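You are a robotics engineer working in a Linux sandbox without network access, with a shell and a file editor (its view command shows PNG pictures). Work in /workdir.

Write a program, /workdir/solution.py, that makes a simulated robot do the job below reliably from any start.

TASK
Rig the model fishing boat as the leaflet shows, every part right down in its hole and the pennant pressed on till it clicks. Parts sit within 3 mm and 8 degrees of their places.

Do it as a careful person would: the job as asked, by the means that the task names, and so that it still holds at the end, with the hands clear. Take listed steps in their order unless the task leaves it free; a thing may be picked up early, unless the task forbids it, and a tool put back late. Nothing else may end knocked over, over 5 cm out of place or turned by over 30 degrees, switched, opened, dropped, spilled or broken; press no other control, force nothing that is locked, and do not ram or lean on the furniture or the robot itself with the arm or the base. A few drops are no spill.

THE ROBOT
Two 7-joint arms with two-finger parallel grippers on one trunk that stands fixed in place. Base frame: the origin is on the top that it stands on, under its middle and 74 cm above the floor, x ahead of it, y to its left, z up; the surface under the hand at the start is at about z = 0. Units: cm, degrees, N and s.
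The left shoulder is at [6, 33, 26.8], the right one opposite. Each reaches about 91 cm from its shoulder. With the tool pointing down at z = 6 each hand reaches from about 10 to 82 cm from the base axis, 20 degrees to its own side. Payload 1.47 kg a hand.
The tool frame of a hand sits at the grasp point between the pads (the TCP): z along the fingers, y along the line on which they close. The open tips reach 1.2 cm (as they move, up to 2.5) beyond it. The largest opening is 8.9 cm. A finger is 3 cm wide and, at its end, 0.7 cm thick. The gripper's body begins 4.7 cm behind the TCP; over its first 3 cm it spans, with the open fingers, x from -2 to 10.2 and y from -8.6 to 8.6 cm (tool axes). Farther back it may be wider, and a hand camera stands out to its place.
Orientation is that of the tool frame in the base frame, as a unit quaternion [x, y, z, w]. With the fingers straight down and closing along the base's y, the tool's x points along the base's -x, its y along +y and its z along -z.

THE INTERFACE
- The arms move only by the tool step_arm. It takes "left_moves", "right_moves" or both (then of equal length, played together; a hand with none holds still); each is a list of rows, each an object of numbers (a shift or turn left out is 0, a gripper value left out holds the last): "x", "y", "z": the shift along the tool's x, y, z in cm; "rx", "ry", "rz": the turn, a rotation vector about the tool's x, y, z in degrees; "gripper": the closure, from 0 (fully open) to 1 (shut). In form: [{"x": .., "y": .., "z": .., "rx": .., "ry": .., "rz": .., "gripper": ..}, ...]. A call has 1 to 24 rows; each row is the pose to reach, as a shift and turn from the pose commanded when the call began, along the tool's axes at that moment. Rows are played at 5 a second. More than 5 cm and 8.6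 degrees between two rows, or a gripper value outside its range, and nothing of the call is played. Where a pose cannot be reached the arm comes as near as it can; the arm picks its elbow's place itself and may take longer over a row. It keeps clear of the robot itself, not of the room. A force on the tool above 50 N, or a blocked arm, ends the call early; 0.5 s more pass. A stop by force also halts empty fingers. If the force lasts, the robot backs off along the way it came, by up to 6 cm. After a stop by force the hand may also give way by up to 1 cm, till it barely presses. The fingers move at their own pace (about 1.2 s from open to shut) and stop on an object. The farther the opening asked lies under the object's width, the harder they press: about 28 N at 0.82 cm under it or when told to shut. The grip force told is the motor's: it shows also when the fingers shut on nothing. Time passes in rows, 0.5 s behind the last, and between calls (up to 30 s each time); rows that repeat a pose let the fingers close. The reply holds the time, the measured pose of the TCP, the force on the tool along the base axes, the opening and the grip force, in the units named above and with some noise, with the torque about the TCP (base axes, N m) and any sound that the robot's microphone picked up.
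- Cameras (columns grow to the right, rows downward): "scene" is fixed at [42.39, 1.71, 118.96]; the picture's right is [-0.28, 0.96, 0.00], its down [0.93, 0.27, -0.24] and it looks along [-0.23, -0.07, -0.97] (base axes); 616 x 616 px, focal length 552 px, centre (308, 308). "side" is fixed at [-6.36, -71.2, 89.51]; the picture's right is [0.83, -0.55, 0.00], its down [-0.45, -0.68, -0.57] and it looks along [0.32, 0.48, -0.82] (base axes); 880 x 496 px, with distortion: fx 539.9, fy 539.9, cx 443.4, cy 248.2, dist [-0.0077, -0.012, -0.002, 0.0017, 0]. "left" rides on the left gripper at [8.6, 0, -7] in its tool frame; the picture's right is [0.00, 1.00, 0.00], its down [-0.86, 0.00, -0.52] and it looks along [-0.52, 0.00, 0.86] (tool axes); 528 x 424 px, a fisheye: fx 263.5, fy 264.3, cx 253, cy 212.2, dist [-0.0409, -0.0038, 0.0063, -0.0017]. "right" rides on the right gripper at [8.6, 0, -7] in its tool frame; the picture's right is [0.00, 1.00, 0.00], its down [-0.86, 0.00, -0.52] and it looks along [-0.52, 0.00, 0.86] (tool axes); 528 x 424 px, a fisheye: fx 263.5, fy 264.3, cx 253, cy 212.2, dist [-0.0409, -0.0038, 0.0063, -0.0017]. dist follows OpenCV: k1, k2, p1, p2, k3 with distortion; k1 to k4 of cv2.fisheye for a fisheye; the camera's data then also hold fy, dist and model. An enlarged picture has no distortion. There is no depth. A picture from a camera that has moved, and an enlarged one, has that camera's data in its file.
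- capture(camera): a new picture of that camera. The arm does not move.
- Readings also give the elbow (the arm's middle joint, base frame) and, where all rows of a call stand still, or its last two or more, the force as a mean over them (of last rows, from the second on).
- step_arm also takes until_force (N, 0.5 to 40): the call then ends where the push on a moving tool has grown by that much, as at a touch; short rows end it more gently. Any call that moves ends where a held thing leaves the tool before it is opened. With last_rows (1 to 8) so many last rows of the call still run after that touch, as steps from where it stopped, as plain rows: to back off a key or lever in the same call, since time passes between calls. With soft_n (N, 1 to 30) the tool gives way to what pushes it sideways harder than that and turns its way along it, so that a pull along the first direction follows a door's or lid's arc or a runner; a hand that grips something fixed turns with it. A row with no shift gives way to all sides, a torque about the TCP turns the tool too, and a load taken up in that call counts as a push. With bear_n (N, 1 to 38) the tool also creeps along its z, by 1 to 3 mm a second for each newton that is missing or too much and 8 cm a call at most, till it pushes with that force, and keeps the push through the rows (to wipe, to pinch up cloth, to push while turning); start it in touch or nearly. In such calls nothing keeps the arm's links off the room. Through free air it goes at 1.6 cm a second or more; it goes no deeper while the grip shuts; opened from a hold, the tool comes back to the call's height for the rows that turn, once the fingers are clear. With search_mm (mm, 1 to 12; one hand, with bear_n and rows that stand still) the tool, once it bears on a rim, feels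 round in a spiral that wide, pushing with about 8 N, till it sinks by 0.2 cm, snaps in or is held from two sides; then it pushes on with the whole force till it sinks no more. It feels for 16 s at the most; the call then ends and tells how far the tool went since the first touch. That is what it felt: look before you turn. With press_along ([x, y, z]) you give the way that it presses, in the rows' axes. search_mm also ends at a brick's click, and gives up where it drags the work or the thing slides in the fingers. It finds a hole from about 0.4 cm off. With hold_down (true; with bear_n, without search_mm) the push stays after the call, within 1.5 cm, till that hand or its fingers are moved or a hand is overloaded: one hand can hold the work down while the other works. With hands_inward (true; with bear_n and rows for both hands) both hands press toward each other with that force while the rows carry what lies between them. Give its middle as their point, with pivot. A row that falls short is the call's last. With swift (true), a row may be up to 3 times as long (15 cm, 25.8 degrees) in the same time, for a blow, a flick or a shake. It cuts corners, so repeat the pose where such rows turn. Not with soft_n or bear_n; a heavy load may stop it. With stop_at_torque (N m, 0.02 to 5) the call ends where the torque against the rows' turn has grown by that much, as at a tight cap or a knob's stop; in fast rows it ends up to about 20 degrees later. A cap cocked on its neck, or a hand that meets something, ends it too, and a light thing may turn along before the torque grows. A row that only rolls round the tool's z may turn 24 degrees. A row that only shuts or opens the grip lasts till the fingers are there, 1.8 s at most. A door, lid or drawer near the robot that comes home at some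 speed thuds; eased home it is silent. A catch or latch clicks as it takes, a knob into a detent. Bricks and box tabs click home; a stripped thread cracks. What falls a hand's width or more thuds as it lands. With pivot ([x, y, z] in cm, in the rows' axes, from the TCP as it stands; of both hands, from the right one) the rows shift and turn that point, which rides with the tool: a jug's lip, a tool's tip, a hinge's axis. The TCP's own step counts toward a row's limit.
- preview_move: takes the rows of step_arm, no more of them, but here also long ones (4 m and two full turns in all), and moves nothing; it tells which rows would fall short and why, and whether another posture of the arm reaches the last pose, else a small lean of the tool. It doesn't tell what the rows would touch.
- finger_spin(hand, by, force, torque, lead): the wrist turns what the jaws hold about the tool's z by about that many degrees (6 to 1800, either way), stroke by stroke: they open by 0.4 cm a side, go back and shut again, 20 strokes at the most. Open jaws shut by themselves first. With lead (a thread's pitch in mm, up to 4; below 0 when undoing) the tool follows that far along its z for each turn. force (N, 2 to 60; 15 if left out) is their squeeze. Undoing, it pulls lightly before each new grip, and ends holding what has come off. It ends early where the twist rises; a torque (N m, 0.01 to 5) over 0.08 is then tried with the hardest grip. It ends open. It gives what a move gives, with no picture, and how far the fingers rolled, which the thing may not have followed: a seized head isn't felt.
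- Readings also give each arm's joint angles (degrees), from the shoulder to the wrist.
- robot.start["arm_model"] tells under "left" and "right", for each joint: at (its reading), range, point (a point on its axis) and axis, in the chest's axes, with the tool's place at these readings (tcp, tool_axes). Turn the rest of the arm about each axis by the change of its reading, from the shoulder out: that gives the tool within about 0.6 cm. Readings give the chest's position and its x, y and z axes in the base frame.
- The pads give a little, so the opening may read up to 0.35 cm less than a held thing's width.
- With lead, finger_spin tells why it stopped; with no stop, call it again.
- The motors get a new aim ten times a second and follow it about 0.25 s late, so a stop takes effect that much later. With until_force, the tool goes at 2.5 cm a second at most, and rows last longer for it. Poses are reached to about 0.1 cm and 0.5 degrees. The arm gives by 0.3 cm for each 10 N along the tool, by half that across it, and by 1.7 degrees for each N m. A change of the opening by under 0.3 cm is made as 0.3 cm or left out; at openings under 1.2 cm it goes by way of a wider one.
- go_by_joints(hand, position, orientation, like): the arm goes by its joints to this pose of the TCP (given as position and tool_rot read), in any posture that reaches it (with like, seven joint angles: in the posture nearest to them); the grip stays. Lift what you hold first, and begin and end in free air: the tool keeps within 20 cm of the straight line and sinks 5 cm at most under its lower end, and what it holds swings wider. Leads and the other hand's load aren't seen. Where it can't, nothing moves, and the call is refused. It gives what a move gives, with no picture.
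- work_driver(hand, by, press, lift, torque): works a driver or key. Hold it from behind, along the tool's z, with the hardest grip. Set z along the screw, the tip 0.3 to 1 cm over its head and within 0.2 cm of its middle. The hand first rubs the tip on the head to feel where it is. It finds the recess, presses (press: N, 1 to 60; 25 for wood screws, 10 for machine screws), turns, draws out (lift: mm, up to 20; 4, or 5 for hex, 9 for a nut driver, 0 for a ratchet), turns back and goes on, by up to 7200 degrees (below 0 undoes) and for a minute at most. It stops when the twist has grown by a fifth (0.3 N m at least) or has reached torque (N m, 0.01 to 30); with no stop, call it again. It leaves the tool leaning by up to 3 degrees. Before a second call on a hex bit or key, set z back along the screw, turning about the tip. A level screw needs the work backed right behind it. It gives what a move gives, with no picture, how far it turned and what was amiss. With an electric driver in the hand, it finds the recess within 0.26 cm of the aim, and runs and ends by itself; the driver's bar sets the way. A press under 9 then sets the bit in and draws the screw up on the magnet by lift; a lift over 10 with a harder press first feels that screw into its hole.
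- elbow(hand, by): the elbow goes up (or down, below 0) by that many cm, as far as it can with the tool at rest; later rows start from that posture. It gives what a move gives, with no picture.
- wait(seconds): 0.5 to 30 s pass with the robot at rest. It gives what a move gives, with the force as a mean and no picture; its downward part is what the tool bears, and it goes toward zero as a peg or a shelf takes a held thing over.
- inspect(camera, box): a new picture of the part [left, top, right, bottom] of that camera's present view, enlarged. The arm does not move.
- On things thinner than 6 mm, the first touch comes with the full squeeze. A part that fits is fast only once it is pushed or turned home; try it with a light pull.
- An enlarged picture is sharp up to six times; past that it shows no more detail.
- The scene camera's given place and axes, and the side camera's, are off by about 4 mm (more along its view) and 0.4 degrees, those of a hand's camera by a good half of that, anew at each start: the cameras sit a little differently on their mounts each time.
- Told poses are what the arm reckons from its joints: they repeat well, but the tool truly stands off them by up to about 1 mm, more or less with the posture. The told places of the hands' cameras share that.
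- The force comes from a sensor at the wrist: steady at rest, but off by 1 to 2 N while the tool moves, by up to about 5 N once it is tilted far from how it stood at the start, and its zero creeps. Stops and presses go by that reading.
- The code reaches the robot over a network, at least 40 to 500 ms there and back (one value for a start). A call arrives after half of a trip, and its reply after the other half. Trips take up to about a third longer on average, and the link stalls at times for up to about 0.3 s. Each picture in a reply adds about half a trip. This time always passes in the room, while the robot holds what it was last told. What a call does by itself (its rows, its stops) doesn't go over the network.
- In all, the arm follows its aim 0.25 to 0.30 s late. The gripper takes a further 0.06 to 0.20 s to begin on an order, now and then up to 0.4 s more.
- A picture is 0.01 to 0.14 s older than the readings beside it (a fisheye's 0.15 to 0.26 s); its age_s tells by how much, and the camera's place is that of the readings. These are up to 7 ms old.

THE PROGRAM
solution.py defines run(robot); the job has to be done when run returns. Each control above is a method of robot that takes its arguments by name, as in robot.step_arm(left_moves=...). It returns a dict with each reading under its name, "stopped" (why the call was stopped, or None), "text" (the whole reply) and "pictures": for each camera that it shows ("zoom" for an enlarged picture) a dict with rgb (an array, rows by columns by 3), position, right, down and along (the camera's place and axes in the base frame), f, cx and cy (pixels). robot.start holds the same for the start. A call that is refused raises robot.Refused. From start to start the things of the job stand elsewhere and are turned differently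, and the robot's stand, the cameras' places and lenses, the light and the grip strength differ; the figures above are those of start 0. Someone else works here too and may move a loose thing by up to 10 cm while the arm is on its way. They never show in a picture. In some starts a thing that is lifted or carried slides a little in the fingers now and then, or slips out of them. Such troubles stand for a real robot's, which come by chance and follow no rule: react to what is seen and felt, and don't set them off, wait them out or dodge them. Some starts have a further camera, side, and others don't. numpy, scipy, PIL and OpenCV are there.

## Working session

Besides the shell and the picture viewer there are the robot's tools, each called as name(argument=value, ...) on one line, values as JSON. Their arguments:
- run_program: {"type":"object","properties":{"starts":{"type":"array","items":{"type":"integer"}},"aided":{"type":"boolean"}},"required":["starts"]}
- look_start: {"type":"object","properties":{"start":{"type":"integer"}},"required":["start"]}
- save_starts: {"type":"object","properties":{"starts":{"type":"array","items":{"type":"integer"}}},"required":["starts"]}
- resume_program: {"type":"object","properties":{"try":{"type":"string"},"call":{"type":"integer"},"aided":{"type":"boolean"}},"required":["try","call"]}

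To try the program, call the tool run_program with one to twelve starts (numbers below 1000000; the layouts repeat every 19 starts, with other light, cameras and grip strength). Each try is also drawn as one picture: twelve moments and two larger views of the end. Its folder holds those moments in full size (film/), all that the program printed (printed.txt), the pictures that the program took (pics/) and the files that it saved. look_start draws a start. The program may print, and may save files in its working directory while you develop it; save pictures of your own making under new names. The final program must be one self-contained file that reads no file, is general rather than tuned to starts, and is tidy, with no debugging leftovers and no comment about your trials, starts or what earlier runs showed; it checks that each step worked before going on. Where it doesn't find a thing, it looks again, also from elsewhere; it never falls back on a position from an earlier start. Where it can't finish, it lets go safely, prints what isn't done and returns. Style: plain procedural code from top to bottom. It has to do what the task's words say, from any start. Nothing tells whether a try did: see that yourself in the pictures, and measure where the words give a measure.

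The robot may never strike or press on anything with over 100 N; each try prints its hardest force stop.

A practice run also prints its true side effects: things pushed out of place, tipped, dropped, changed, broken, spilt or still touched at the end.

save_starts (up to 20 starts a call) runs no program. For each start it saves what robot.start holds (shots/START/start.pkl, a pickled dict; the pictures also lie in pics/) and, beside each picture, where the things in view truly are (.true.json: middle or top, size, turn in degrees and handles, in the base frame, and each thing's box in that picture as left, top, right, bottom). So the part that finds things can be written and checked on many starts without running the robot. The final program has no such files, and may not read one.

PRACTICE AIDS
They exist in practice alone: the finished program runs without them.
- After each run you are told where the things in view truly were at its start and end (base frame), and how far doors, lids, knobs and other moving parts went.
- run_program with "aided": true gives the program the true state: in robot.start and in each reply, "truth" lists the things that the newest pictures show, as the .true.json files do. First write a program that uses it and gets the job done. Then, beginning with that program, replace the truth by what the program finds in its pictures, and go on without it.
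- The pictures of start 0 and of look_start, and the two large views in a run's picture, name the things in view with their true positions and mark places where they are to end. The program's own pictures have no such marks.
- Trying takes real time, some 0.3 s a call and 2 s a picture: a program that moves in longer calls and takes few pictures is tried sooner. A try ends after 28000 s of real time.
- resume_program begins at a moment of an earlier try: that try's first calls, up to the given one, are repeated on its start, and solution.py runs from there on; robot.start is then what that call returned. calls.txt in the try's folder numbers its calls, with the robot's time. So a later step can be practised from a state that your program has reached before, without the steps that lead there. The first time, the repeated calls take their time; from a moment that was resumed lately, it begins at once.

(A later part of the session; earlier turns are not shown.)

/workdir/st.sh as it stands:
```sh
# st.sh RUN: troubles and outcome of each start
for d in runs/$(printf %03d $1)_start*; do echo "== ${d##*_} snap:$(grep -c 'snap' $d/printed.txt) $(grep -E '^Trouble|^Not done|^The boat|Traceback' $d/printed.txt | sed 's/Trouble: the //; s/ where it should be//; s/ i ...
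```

run_program(starts=[217,223,224,225,226,227,228,229,230,231,232,233])

```text
start 217: the program ran to its end; ended at 1128 s after 469 calls; force stops 0; side effects: none; picture: runs/052_start217/film.png
truly, at the start (base frame, cm): model boat hull middle [18.3, 13.9, 4.0], turned 2.0 degrees; red mainsail middle [41.7, 50.2, 11.1], turned -77.0 degrees; white jib middle [36.2, 49.6, 8.8], turned -77.0 degrees; yellow mizzen sail middle [31.6, 45.3, 8.2], turned -77.0 degrees; fishing pole middle [24.1, 53.0, 9.8], turned -77.0 degrees; fishing pole middle [29.4, 54.3, 9.8], turned -77.0 degrees; deckhouse middle [18.0, -14.8, 1.9], turned -54.0 degrees; hatch cover middle [50.8, -5.1, 1.2], turned -126.0 degrees; windlass middle [43.0, 8.3, 1.6], turned -14.0 degrees; little cask middle [46.9, 10.9, 1.8], turned -4.0 degrees; rudder middle [26.5, 42.8, 5.1], turned -77.0 degrees; tiller middle [28.4, -12.9, 3.1], turned -86.0 degrees; blue pennant middle [28.8, -19.8, 3.4], turned -86.0 degrees; leaflet middle [61.2, 21.9, 13.3], turned -92.0 degrees; brown gift bottle middle [39.0, -29.5, 8.3], turned -76.0 degrees; fittings rack middle [35.6, -15.9, 1.7], turned -86.0 degrees
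truly, at the end (base frame, cm): model boat hull middle [18.2, 13.9, 4.0], turned 2.0 degrees; red mainsail middle [15.6, 13.8, 16.7], turned 2.0 degrees; white jib middle [31.5, 14.3, 14.4], turned 2.0 degrees; yellow mizzen sail middle [3.6, 13.4, 13.8], turned 2.0 degrees; fishing pole middle [21.8, 10.2, 15.4], turned 63.0 degrees; fishing pole middle [21.6, 17.8, 15.4], turned -119.0 degrees; deckhouse middle [11.1, 13.7, 8.7], turned 2.0 degrees; hatch cover middle [16.5, 13.8, 8.2], turned 2.0 degrees; windlass middle [26.1, 14.1, 8.4], turned 2.0 degrees; little cask middle [14.4, 9.9, 8.6], turned -95.0 degrees; rudder middle [1.0, 13.3, 6.0], turned 2.0 degrees; tiller middle [2.8, 13.3, 9.9], turned 2.0 degrees; blue pennant middle [19.6, 13.9, 27.4], turned 1.0 degrees; short divider middle [35.4, -82.5, 3.6], turned -90.0 degrees; short divider middle [40.0, -82.5, 3.6], turned -90.0 degrees; bottle carrier middle [26.0, -57.0, 11.2], turned -90.0 degrees

start 223: the program ran to its end; ended at 1338 s after 567 calls; force stops 0; side effects: none; picture: runs/052_start223/film.png
truly, at the start (base frame, cm): model boat hull middle [34.6, 12.4, 4.0], turned 97.0 degrees; red mainsail middle [33.6, 51.1, 11.1], turned -63.0 degrees; white jib middle [28.4, 49.1, 8.8], turned -63.0 degrees; yellow mizzen sail middle [24.9, 43.9, 8.2], turned -63.0 degrees; fishing pole middle [15.8, 49.6, 9.8], turned -63.0 degrees; fishing pole middle [20.6, 52.1, 9.8], turned -63.0 degrees; deckhouse middle [48.7, -17.8, 1.9], turned -76.0 degrees; hatch cover middle [34.6, -12.2, 1.2], turned 73.0 degrees; windlass middle [45.8, -5.5, 1.6], turned 45.0 degrees; little cask middle [16.6, -31.6, 0.9], turned 90.0 degrees; rudder middle [20.6, 40.2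, 5.1], turned -63.0 degrees; tiller middle [23.4, -21.7, 3.1], turned -89.0 degrees; blue pennant middle [23.5, -28.6, 3.4], turned -89.0 degrees; leaflet middle [60.7, 8.8, 13.3], turned -94.0 degrees; brown gift bottle middle [30.5, -39.5, 8.3], turned -88.0 degrees; fittings rack middle [30.4, -25.0, 1.7], turned -89.0 degrees
truly, at the end (base frame, cm): model boat hull middle [34.7, 12.4, 4.0], turned 97.0 degrees; red mainsail middle [35.1, 9.8, 16.7], turned 97.0 degrees; white jib middle [33.2, 25.6, 14.4], turned 97.0 degrees; yellow mizzen sail middle [36.3, -2.2, 13.8], turned 97.0 degrees; fishing pole middle [38.1, 16.3, 15.4], turned 95.0 degrees; fishing pole middle [30.5, 15.4, 15.4], turned -82.0 degrees; deckhouse middle [35.5, 5.3, 8.7], turned -83.0 degrees; hatch cover middle [34.9, 10.7, 8.2], turned -83.0 degrees; windlass middle [33.7, 20.2, 8.4], turned 97.0 degrees; little cask middle [39.0, 9.0, 8.6], turned 149.0 degrees; rudder middle [36.6, -4.8, 6.0], turned 97.0 degrees; tiller middle [36.4, -3.0, 9.9], turned 97.0 degrees; blue pennant middle [34.7, 13.7, 27.4], turned 96.0 degrees; bottle carrier middle [26.0, -67.0, 11.2], turned -90.0 degrees; short divider middle [35.4, -92.5, 3.6], turned -90.0 degrees

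start 224: the program ran to its end; ended at 799 s after 428 calls; force stops 0; side effects: none; picture: runs/052_start224/film.png
truly, at the start (base frame, cm): model boat hull middle [22.9, 19.8, 4.0], turned -97.0 degrees; red mainsail middle [46.7, 60.4, 11.1], turned -71.0 degrees; white jib middle [41.2, 59.2, 8.8], turned -71.0 degrees; yellow mizzen sail middle [37.0, 54.5, 8.2], turned -71.0 degrees; fishing pole middle [28.8, 61.5, 9.8], turned -71.0 degrees; fishing pole middle [34.0, 63.3, 9.8], turned -71.0 degrees; deckhouse middle [44.3, -0.2, 1.9], turned 177.0 degrees; hatch cover middle [31.0, -1.5, 1.2], turned -174.0 degrees; windlass middle [39.8, 14.8, 1.6], turned 180.0 degrees; little cask middle [41.9, -4.6, 1.8], turned 179.0 degrees; rudder middle [32.2, 51.5, 5.1], turned -71.0 degrees; tiller middle [14.5, -9.7, 3.1], turned -101.0 degrees; blue pennant middle [13.1, -16.5, 3.4], turned -101.0 degrees; sail rack middle [38.3, 58.4, 1.2], turned -71.0 degrees; leaflet middle [59.9, 20.7, 13.3], turned -89.0 degrees; brown gift bottle middle [39.0, -29.5, 8.3], turned -76.0 degrees
truly, at the end (base frame, cm): model boat hull middle [22.9, 19.7, 4.0], turned -97.0 degrees; red mainsail middle [23.2, 22.4, 16.7], turned -97.0 degrees; white jib middle [21.3, 6.5, 14.4], turned -97.0 degrees; yellow mizzen sail middle [24.6, 34.3, 13.8], turned -97.0 degrees; fishing pole middle [18.7, 16.7, 15.4], turned 171.0 degrees; fishing pole middle [26.3, 15.8, 15.4], turned -5.0 degrees; deckhouse middle [23.7, 26.8, 8.7], turned -97.0 degrees; hatch cover middle [23.1, 21.4, 8.2], turned -96.0 degrees; windlass middle [22.0, 11.9, 8.4], turned -97.0 degrees; little cask middle [19.5, 24.1, 8.6], turned -33.0 degrees; rudder middle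 [25.0, 36.9, 6.0], turned -97.0 degrees; tiller middle [24.7, 35.1, 9.9], turned -97.0 degrees; blue pennant middle [22.7, 18.4, 27.4], turned -97.0 degrees; short divider middle [35.4, -82.5, 3.6], turned -90.0 degrees; short divider middle [40.0, -82.5, 3.6], turned -90.0 degrees; bottle carrier middle [26.0, -57.0, 11.2], turned -90.0 degrees

start 225: the program ran to its end; ended at 837 s after 469 calls; force stops 0; side effects: none; picture: runs/052_start225/film.png
truly, at the start (base frame, cm): model boat hull middle [30.7, 5.6, 4.0], turned 85.0 degrees; red mainsail middle [42.2, 38.1, 11.1], turned -120.0 degrees; white jib middle [37.7, 41.4, 8.8], turned -120.0 degrees; yellow mizzen sail middle [31.4, 41.6, 8.2], turned -120.0 degrees; fishing pole middle [31.4, 52.4, 9.8], turned -120.0 degrees; fishing pole middle [36.1, 49.6, 9.8], turned -120.0 degrees; deckhouse middle [15.4, -22.1, 1.9], turned 11.0 degrees; hatch cover middle [46.7, -33.9, 1.2], turned 101.0 degrees; windlass middle [41.1, 11.0, 1.6], turned 103.0 degrees; little cask middle [45.2, -14.4, 1.8], turned -138.0 degrees; rudder middle [26.1, 43.2, 5.1], turned -120.0 degrees; tiller middle [24.1, -20.9, 3.1], turned -86.0 degrees; blue pennant middle [24.6, -27.8, 3.4], turned -86.0 degrees; leaflet middle [61.3, 4.8, 13.3], turned -82.0 degrees; fittings rack middle [31.3, -23.9, 1.7], turned -86.0 degrees; brown gift bottle middle [39.0, -39.5, 8.3], turned -76.0 degrees
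truly, at the end (base frame, cm): model boat hull middle [30.7, 5.6, 4.0], turned 85.0 degrees; red mainsail middle [30.5, 2.9, 16.7], turned 85.0 degrees; white jib middle [31.8, 18.8, 14.4], turned 85.0 degrees; yellow mizzen sail middle [29.4, -9.0, 13.8], turned 85.0 degrees; fishing pole middle [34.8, 8.7, 15.4], turned -27.0 degrees; fishing pole middle [27.2, 9.4, 15.4], turned 54.0 degrees; deckhouse middle [30.1, -1.5, 8.7], turned 85.0 degrees; hatch cover middle [30.5, 3.8, 8.2], turned -95.0 degrees; windlass middle [31.4, 13.4, 8.4], turned 85.0 degrees; little cask middle [34.2, 1.4, 8.6], turned 93.0 degrees; rudder middle [29.2, -11.6, 6.0], turned 85.0 degrees; tiller middle [29.3, -9.9, 9.9], turned 85.0 degrees; blue pennant middle [31.0, 6.9, 27.4], turned 85.0 degrees; bottle carrier middle [26.0, -67.0, 11.2], turned -90.0 degrees; short divider middle [35.4, -92.5, 3.6], turned -90.0 degrees

start 226: the program ran to its end; ended at 1022 s after 476 calls; force stops 0; side effects: none; picture: runs/052_start226/film.png
truly, at the start (base frame, cm): model boat hull middle [18.2, 13.6, 4.0], turned 172.0 degrees; red mainsail middle [44.5, 41.8, 11.1], turned -107.0 degrees; white jib middle [39.4, 44.1, 8.8], turned -107.0 degrees; yellow mizzen sail middle [33.2, 42.8, 8.2], turned -107.0 degrees; fishing pole middle [30.7, 53.2, 9.8], turned -107.0 degrees; fishing pole middle [35.9, 51.6, 9.8], turned -107.0 degrees; deckhouse middle [19.1, -21.9, 1.9], turned 81.0 degrees; hatch cover middle [16.6, -1.2, 1.2], turned 70.0 degrees; windlass middle [14.8, -13.4, 1.6], turned 34.0 degrees; little cask middle [35.3, -22.4, 1.8], turned 150.0 degrees; rudder middle [27.6, 43.2, 5.1], turned -107.0 degrees; tiller middle [30.5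, -3.9, 3.1], turned -88.0 degrees; blue pennant middle [30.7, -10.8, 3.4], turned -88.0 degrees; fittings rack middle [37.6, -7.0, 1.7], turned -88.0 degrees; brown gift bottle middle [39.0, -29.5, 8.3], turned -76.0 degrees; brown gift bottle middle [30.5, -29.5, 8.3], turned -88.0 degrees
truly, at the end (base frame, cm): model boat hull middle [18.2, 13.6, 4.0], turned 172.0 degrees; red mainsail middle [20.9, 13.2, 16.7], turned 172.0 degrees; white jib middle [5.0, 15.4, 14.4], turned 172.0 degrees; yellow mizzen sail middle [32.7, 11.6, 13.8], turned 172.0 degrees; fishing pole middle [15.3, 17.8, 15.4], turned 171.0 degrees; fishing pole middle [14.2, 10.3, 15.4], turned -36.0 degrees; deckhouse middle [25.3, 12.5, 8.7], turned 172.0 degrees; hatch cover middle [19.9, 13.3, 8.2], turned -8.0 degrees; windlass middle [10.4, 14.7, 8.4], turned 172.0 degrees; little cask middle [22.7, 16.9, 8.6], turned 112.0 degrees; rudder middle [35.3, 11.2, 6.0], turned 172.0 degrees; tiller middle [33.6, 11.4, 9.9], turned 172.0 degrees; blue pennant middle [16.9, 13.8, 27.4], turned 172.0 degrees; short divider middle [35.4, -82.5, 3.6], turned -90.0 degrees; short divider middle [40.0, -82.5, 3.6], turned -90.0 degrees; bottle carrier middle [26.0, -57.0, 11.2], turned -90.0 degrees

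start 227: the program ran to its end; ended at 1278 s after 650 calls; force stops 0; side effects: none; picture: runs/052_start227/film.png
truly, at the start (base frame, cm): model boat hull middle [27.7, 8.8, 4.0], turned -81.0 degrees; red mainsail middle [41.8, 44.9, 11.1], turned -73.0 degrees; white jib middle [36.3, 43.8, 8.8], turned -73.0 degrees; yellow mizzen sail middle [31.9, 39.3, 8.2], turned -73.0 degrees; fishing pole middle [24.0, 46.6, 9.8], turned -73.0 degrees; fishing pole middle [29.2, 48.2, 9.8], turned -73.0 degrees; deckhouse middle [41.4, -23.4, 1.9], turned -116.0 degrees; hatch cover middle [39.4, -34.3, 1.2], turned 176.0 degrees; windlass middle [11.8, -18.5, 1.6], turned 135.0 degrees; little cask middle [12.9, -7.6, 1.8], turned -93.0 degrees; rudder middle [27.1, 36.5, 5.1], turned -73.0 degrees; tiller middle [19.9, -25.1, 3.1], turned -91.0 degrees; blue pennant middle [19.8, -32.1, 3.4], turned -91.0 degrees; leaflet middle [52.1, 2.3, 13.3], turned -92.0 degrees; fittings rack middle [26.8, -28.6, 1.7], turned -91.0 degrees; brown gift bottle middle [34.0, -44.5, 8.3], turned -76.0 degrees
truly, at the end (base frame, cm): model boat hull middle [27.7, 8.9, 4.0], turned -81.0 degrees; red mainsail middle [27.3, 11.5, 16.7], turned -81.0 degrees; white jib middle [29.9, -4.2, 14.4], turned -81.0 degrees; yellow mizzen sail middle [25.3, 23.4, 13.8], turned -81.0 degrees; fishing pole middle [24.5, 4.9, 15.4], turned -50.0 degrees; fishing pole middle [32.0, 6.1, 15.4], turned -176.0 degrees; deckhouse middle [26.5, 15.9, 8.7], turned 99.0 degrees; hatch cover middle [27.4, 10.6, 8.2], turned -81.0 degrees; windlass middle [29.0, 1.1, 8.4], turned -81.0 degrees; little cask middle [23.2, 12.1, 8.6], turned -124.0 degrees; rudder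 middle [24.9, 25.9, 6.0], turned -81.0 degrees; tiller middle [25.2, 24.2, 9.9], turned -81.0 degrees; blue pennant middle [27.9, 7.6, 27.4], turned -78.0 degrees; bottle carrier middle [21.0, -72.0, 11.2], turned -90.0 degrees

start 228: the program ran to its end; ended at 1009 s after 544 calls; force stops 0; side effects: none; picture: runs/052_start228/film.png
truly, at the start (base frame, cm): model boat hull middle [22.3, -0.1, 4.0], turned 110.0 degrees; red mainsail middle [42.2, 29.9, 11.1], turned -112.0 degrees; white jib middle [37.3, 32.5, 8.8], turned -112.0 degrees; yellow mizzen sail middle [31.1, 31.7, 8.2], turned -112.0 degrees; fishing pole middle [29.4, 42.4, 9.8], turned -112.0 degrees; fishing pole middle [34.5, 40.3, 9.8], turned -112.0 degrees; deckhouse middle [40.3, -17.2, 1.9], turned -31.0 degrees; hatch cover middle [43.7, -27.9, 1.2], turned -31.0 degrees; windlass middle [28.1, -48.1, 1.6], turned 83.0 degrees; little cask middle [18.8, -48.9, 1.8], turned 31.0 degrees; rudder middle [25.5, 32.5, 5.1], turned -112.0 degrees; tiller middle [21.2, -26.4, 3.1], turned -112.0 degrees; blue pennant middle [18.6, -32.9, 3.4], turned -112.0 degrees; leaflet middle [60.3, -8.9, 13.3], turned -84.0 degrees; brown gift bottle middle [39.0, -54.5, 8.3], turned -76.0 degrees; brown gift bottle middle [30.5, -54.5, 8.3], turned -88.0 degrees
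truly, at the end (base frame, cm): model boat hull middle [22.3, -0.1, 4.0], turned 110.0 degrees; red mainsail middle [23.3, -2.5, 16.7], turned 110.0 degrees; white jib middle [17.8, 12.5, 14.4], turned 109.0 degrees; yellow mizzen sail middle [27.3, -13.8, 13.8], turned 110.0 degrees; fishing pole middle [24.7, 4.5, 15.4], turned -129.0 degrees; fishing pole middle [17.5, 2.0, 15.4], turned -43.0 degrees; deckhouse middle [24.7, -6.7, 8.7], turned -70.0 degrees; hatch cover middle [22.9, -1.7, 8.2], turned 109.0 degrees; windlass middle [19.6, 7.4, 8.4], turned 110.0 degrees; little cask middle [27.3, -2.4, 8.6], turned -68.0 degrees; rudder middle [28.1, -16.3, 6.0], turned 110.0 degrees; tiller middle [27.6, -14.6, 9.9], turned 109.0 degrees; blue pennant middle [22.1, 1.3, 27.4], turned 112.0 degrees; bottle carrier middle [26.0, -82.0, 11.2], turned -90.0 degrees; yellow gift bottle middle [22.0, -63.3, 8.3], turned -100.0 degrees; yellow gift bottle middle [30.5, -63.3, 8.3], turned -88.0 degrees

start 229: the program ran to its end; ended at 1072 s after 496 calls; force stops 0; side effects: none; picture: runs/052_start229/film.png
truly, at the start (base frame, cm): model boat hull middle [29.8, 26.9, 4.0], turned 16.0 degrees; red mainsail middle [30.8, 52.1, 11.1], turned -126.0 degrees; white jib middle [26.7, 55.9, 8.8], turned -126.0 degrees; yellow mizzen sail middle [20.5, 56.6, 8.2], turned -126.0 degrees; fishing pole middle [21.4, 67.4, 9.8], turned -126.0 degrees; fishing pole middle [25.9, 64.1, 9.8], turned -126.0 degrees; deckhouse middle [43.7, 9.5, 1.7], turned 140.0 degrees; hatch cover middle [39.9, 12.3, 1.2], turned 12.0 degrees; windlass middle [45.5, -12.2, 1.6], turned 41.0 degrees; little cask middle [18.1, -15.6, 1.8], turned -63.0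 degrees; rudder middle [15.2, 58.8, 5.1], turned -126.0 degrees; tiller middle [30.5, 2.3, 3.1], turned -88.0 degrees; blue pennant middle [30.7, -4.7, 3.4], turned -88.0 degrees; fittings rack middle [37.6, -1.0, 1.7], turned -88.0 degrees; sail rack middle [24.4, 57.8, 1.2], turned -126.0 degrees; leaflet middle [63.6, 22.2, 13.3], turned -91.0 degrees
truly, at the end (base frame, cm): model boat hull middle [29.8, 26.9, 4.0], turned 16.0 degrees; red mainsail middle [27.3, 26.3, 16.7], turned 16.0 degrees; white jib middle [42.6, 30.6, 14.4], turned 16.0 degrees; yellow mizzen sail middle [15.8, 22.8, 13.8], turned 16.0 degrees; fishing pole middle [34.2, 24.2, 15.4], turned 136.0 degrees; fishing pole middle [32.2, 31.5, 15.4], turned -44.0 degrees; deckhouse middle [23.0, 24.9, 8.7], turned -164.0 degrees; hatch cover middle [28.2, 26.4, 8.2], turned 16.0 degrees; windlass middle [37.4, 29.1, 8.4], turned 17.0 degrees; little cask middle [27.2, 22.0, 8.6], turned 42.0 degrees; rudder middle [13.3, 22.1, 6.0], turned 16.0 degrees; tiller middle [15.0, 22.6, 9.9], turned 16.0 degrees; blue pennant middle [31.1, 27.5, 27.4], turned 16.0 degrees; short divider middle [35.4, -82.5, 3.6], turned -90.0 degrees; short divider middle [40.0, -82.5, 3.6], turned -90.0 degrees; bottle carrier middle [26.0, -57.0, 11.2], turned -90.0 degrees

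start 230: the program ran to its end; ended at 946 s after 471 calls; force stops 0; side effects: none; picture: runs/052_start230/film.png
truly, at the start (base frame, cm): model boat hull middle [23.7, -11.2, 4.0], turned 117.0 degrees; red mainsail middle [35.8, 22.7, 11.1], turned -87.0 degrees; white jib middle [30.2, 23.0, 8.8], turned -87.0 degrees; yellow mizzen sail middle [24.9, 19.6, 8.2], turned -87.0 degrees; fishing pole middle [18.9, 28.6, 9.8], turned -87.0 degrees; fishing pole middle [24.4, 28.9, 9.8], turned -87.0 degrees; deckhouse middle [30.3, -36.2, 1.9], turned -170.0 degrees; hatch cover middle [42.9, -29.3, 1.2], turned -129.0 degrees; windlass middle [28.8, -58.5, 1.6], turned -75.0 degrees; little cask middle [46.9, -53.0, 1.8], turned -158.0 degrees; rudder middle [19.5, 18.0, 5.1], turned -87.0 degrees; tiller middle [23.7, -47.5, 3.1], turned -83.0 degrees; blue pennant middle [24.5, -54.5, 3.4], turned -83.0 degrees; leaflet middle [63.1, -11.8, 13.3], turned -90.0 degrees; brown gift bottle middle [39.0, -64.5, 8.3], turned -76.0 degrees; brown gift bottle middle [30.5, -64.5, 8.3], turned -88.0 degrees
truly, at the end (base frame, cm): model boat hull middle [23.7, -11.2, 4.0], turned 118.0 degrees; red mainsail middle [25.0, -13.5, 16.7], turned 118.0 degrees; white jib middle [17.5, 0.6, 14.4], turned 118.0 degrees; yellow mizzen sail middle [30.6, -24.1, 13.8], turned 118.0 degrees; fishing pole middle [25.4, -6.3, 15.4], turned -33.0 degrees; fishing pole middle [18.7, -9.8, 15.4], turned 59.0 degrees; deckhouse middle [27.0, -17.5, 8.7], turned 118.0 degrees; hatch cover middle [24.5, -12.7, 8.2], turned 118.0 degrees; windlass middle [20.0, -4.2, 8.4], turned 118.0 degrees; little cask middle [29.0, -12.8, 8.6], turned -129.0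 degrees; rudder middle [31.8, -26.4, 6.0], turned 118.0 degrees; tiller middle [31.0, -24.8, 9.9], turned 118.0 degrees; blue pennant middle [23.3, -9.9, 27.4], turned 119.0 degrees; yellow gift bottle middle [22.0, -73.3, 8.3], turned -100.0 degrees; yellow gift bottle middle [30.5, -73.3, 8.3], turned -88.0 degrees; brown gift bottle middle [22.0, -64.5, 8.3], turned -100.0 degrees

start 231: the program ran to its end; ended at 1406 s after 723 calls; force stops 0; side effects: none; picture: runs/052_start231/film.png
truly, at the start (base frame, cm): model boat hull middle [16.4, 2.5, 4.0], turned -74.0 degrees; red mainsail middle [47.1, 36.6, 11.1], turned -89.0 degrees; white jib middle [41.6, 37.1, 8.8], turned -89.0 degrees; yellow mizzen sail middle [36.1, 34.0, 8.2], turned -89.0 degrees; fishing pole middle [30.5, 43.1, 9.8], turned -89.0 degrees; fishing pole middle [36.0, 43.2, 9.8], turned -89.0 degrees; deckhouse middle [43.1, 2.1, 1.9], turned 58.0 degrees; hatch cover middle [34.0, -9.1, 1.2], turned -126.0 degrees; windlass middle [18.2, -26.1, 1.6], turned 168.0 degrees; little cask middle [31.3, -22.7, 1.8], turned 124.0 degrees; rudder middle [30.7, 32.6, 5.1], turned -89.0 degrees; tiller middle [26.6, -30.7, 3.1], turned -88.0 degrees; blue pennant middle [26.7, -37.7, 3.4], turned -88.0 degrees; leaflet middle [58.9, 3.9, 13.3], turned -95.0 degrees; fittings rack middle [33.6, -34.0, 1.7], turned -88.0 degrees; brown gift bottle middle [39.0, -49.5, 8.3], turned -76.0 degrees
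truly, at the end (base frame, cm): model boat hull middle [16.5, 2.6, 4.0], turned -73.0 degrees; red mainsail middle [15.8, 5.2, 16.7], turned -73.0 degrees; white jib middle [20.2, -10.1, 14.4], turned -74.0 degrees; yellow mizzen sail middle [12.3, 16.6, 13.8], turned -73.0 degrees; fishing pole middle [13.8, -1.8, 15.4], turned 107.0 degrees; fishing pole middle [21.1, 0.4, 15.4], turned -15.0 degrees; deckhouse middle [14.4, 9.4, 8.7], turned 107.0 degrees; hatch cover middle [16.0, 4.2, 8.2], turned 107.0 degrees; windlass middle [18.7, -4.9, 8.4], turned 106.0 degrees; little cask middle [11.6, 5.2, 8.6], turned 76.0 degrees; rudder middle [11.6, 19.1, 6.0], turned -73.0 degrees; tiller middle [12.0, 17.5, 9.9], turned -73.0 degrees; blue pennant middle [17.0, 1.4, 27.4], turned -73.0 degrees; bottle carrier middle [26.0, -77.0, 11.2], turned -90.0 degrees; yellow gift bottle middle [22.0, -58.3, 8.3], turned -100.0 degrees; yellow gift bottle middle [30.5, -58.3, 8.3], turned -88.0 degrees

start 232: the program ran to its end; ended at 1362 s after 589 calls; force stops 0; side effects: none; picture: runs/052_start232/film.png
truly, at the start (base frame, cm): model boat hull middle [31.3, 1.4, 4.0], turned 95.0 degrees; red mainsail middle [37.7, 30.3, 11.1], turned -124.0 degrees; white jib middle [33.5, 34.0, 8.8], turned -124.0 degrees; yellow mizzen sail middle [27.2, 34.6, 8.2], turned -124.0 degrees; fishing pole middle [27.9, 45.3, 9.8], turned -124.0 degrees; fishing pole middle [32.4, 42.2, 9.8], turned -124.0 degrees; deckhouse middle [40.3, -18.7, 1.9], turned 13.0 degrees; hatch cover middle [49.5, -28.1, 1.2], turned -20.0 degrees; windlass middle [18.4, -38.8, 1.6], turned -35.0 degrees; little cask middle [47.3, -42.9, 1.8], turned 36.0 degrees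; rudder middle [21.9, 36.6, 5.1], turned -124.0 degrees; tiller middle [26.5, -29.3, 3.1], turned -86.0 degrees; blue pennant middle [27.0, -36.3, 3.4], turned -86.0 degrees; leaflet middle [63.5, 0.9, 13.3], turned -92.0 degrees; brown gift bottle middle [39.0, -49.5, 8.3], turned -76.0 degrees; brown gift bottle middle [30.5, -49.5, 8.3], turned -88.0 degrees
truly, at the end (base frame, cm): model boat hull middle [31.3, 1.4, 4.0], turned 94.0 degrees; red mainsail middle [31.5, -1.3, 16.7], turned 94.0 degrees; white jib middle [30.3, 14.6, 14.4], turned 94.0 degrees; yellow mizzen sail middle [32.5, -13.2, 13.8], turned 94.0 degrees; fishing pole middle [34.8, 5.1, 15.4], turned -145.0 degrees; fishing pole middle [27.2, 4.6, 15.4], turned 34.0 degrees; deckhouse middle [31.8, -5.7, 8.7], turned -86.0 degrees; hatch cover middle [31.4, -0.3, 8.2], turned -86.0 degrees; windlass middle [30.7, 9.2, 8.4], turned 94.0 degrees; little cask middle [35.5, -2.2, 8.6], turned -28.0 degrees; rudder middle [32.6, -15.8, 6.0], turned 94.0 degrees; tiller middle [32.4, -14.1, 9.9], turned 95.0 degrees; blue pennant middle [31.1, 2.7, 27.4], turned 94.0 degrees; bottle carrier middle [26.0, -77.0, 11.2], turned -90.0 degrees; yellow gift bottle middle [22.0, -58.3, 8.3], turned -100.0 degrees; yellow gift bottle middle [30.5, -58.3, 8.3], turned -88.0 degrees

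start 233: the program ran to its end; ended at 1028 s after 538 calls; force stops 0; side effects: none; picture: runs/052_start233/film.png
truly, at the start (base frame, cm): model boat hull middle [30.7, 4.2, 4.0], turned 121.0 degrees; red mainsail middle [37.6, 45.9, 11.1], turned -68.0 degrees; white jib middle [32.2, 44.5, 8.8], turned -68.0 degrees; yellow mizzen sail middle [28.2, 39.6, 8.2], turned -68.0 degrees; fishing pole middle [19.7, 46.2, 9.8], turned -68.0 degrees; fishing pole middle [24.8, 48.2, 9.8], turned -68.0 degrees; deckhouse middle [42.7, -36.4, 1.7], turned -61.0 degrees; hatch cover middle [15.6, -19.1, 1.2], turned -68.0 degrees; windlass middle [47.6, -12.4, 1.6], turned 153.0 degrees; little cask middle [21.8, -15.1, 1.8], turned -176.0 degrees; rudder middle [23.6, 36.4, 5.1], turned -68.0 degrees; tiller middle [27.5, -19.6, 3.1], turned -92.0 degrees; blue pennant middle [27.3, -26.5, 3.4], turned -92.0 degrees; leaflet middle [62.6, 7.5, 13.3], turned -94.0 degrees; brown gift bottle middle [39.0, -39.5, 8.3], turned -76.0 degrees; brown gift bottle middle [30.5, -39.5, 8.3], turned -88.0 degrees
truly, at the end (base frame, cm): model boat hull middle [30.7, 4.2, 4.0], turned 121.0 degrees; red mainsail middle [32.1, 1.9, 16.7], turned 121.0 degrees; white jib middle [23.9, 15.6, 14.4], turned 121.0 degrees; yellow mizzen sail middle [38.2, -8.4, 13.8], turned 121.0 degrees; fishing pole middle [32.2, 9.1, 15.4], turned 32.0 degrees; fishing pole middle [25.6, 5.3, 15.4], turned 1.0 degrees; deckhouse middle [34.3, -2.0, 8.7], turned -59.0 degrees; hatch cover middle [31.5, 2.7, 8.2], turned -60.0 degrees; windlass middle [26.7, 11.0, 8.4], turned 121.0 degrees; little cask middle [36.0, 2.7, 8.6], turned 32.0 degrees; rudder middle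 [39.5, -10.7, 6.0], turned 121.0 degrees; tiller middle [38.6, -9.1, 9.9], turned 120.0 degrees; blue pennant middle [30.0, 5.3, 27.4], turned 121.0 degrees; bottle carrier middle [26.0, -67.0, 11.2], turned -90.0 degrees; short divider middle [35.4, -92.5, 3.6], turned -90.0 degrees
```

```bash
cd /workdir && ls && awk 'length>120' src/*.py | wc -l && wc -l src/*.py && sh st.sh 52 2>&1 | head -80
```

```text
bm.py
bu.py
cx.sh
dev.py
ed.py
fm.py
fv.py
fz.py
lg.py
mk.sh
mon.py
pics
rs.py
runs
shots
sim.py
sm.py
sm.sh
solution.py
sq.sh
src
ss.sh
st.sh
start0
sv.py
t.py
t2.py
tp.py
tr.py
two.sh
v
x
0
   173 src/a_geometry.py
   217 src/b_models.py
   229 src/c_arms.py
   199 src/d_motion.py
   411 src/e_vision.py
   264 src/f_finding.py
   292 src/g_planning.py
   375 src/h_job.py
  2160 total
== start217 snap:1 deckhouse has slipped out. The boat is rigged. 
== start223 snap:1 cask has slid. jib has slid. pole 1 has slipped out. right hand has met something. left hand has met something. The boat is rigged. 
== start224 snap:1 The boat is rigged. 
== start225 snap:1 mizzen has slid. The boat is rigged. 
== start226 snap:1 The boat is rigged. 
== start227 snap:1 deckhouse is not. windlass has slid. windlass does not find its seat. pennant has slid. The boat is rigged. 
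== start228 snap:1 deckhouse has slid. cask is not. 2 pennant has slid. The boat is rigged. 
== start229 snap:1 The boat is rigged. 
== start230 snap:1 mainsail is not. The boat is rigged. 
== start231 snap:1 hatch does not find its seat. The boat is rigged. 
== start232 snap:1 cask is not. The boat is rigged. 
== start233 snap:1 The boat is rigged. 
```

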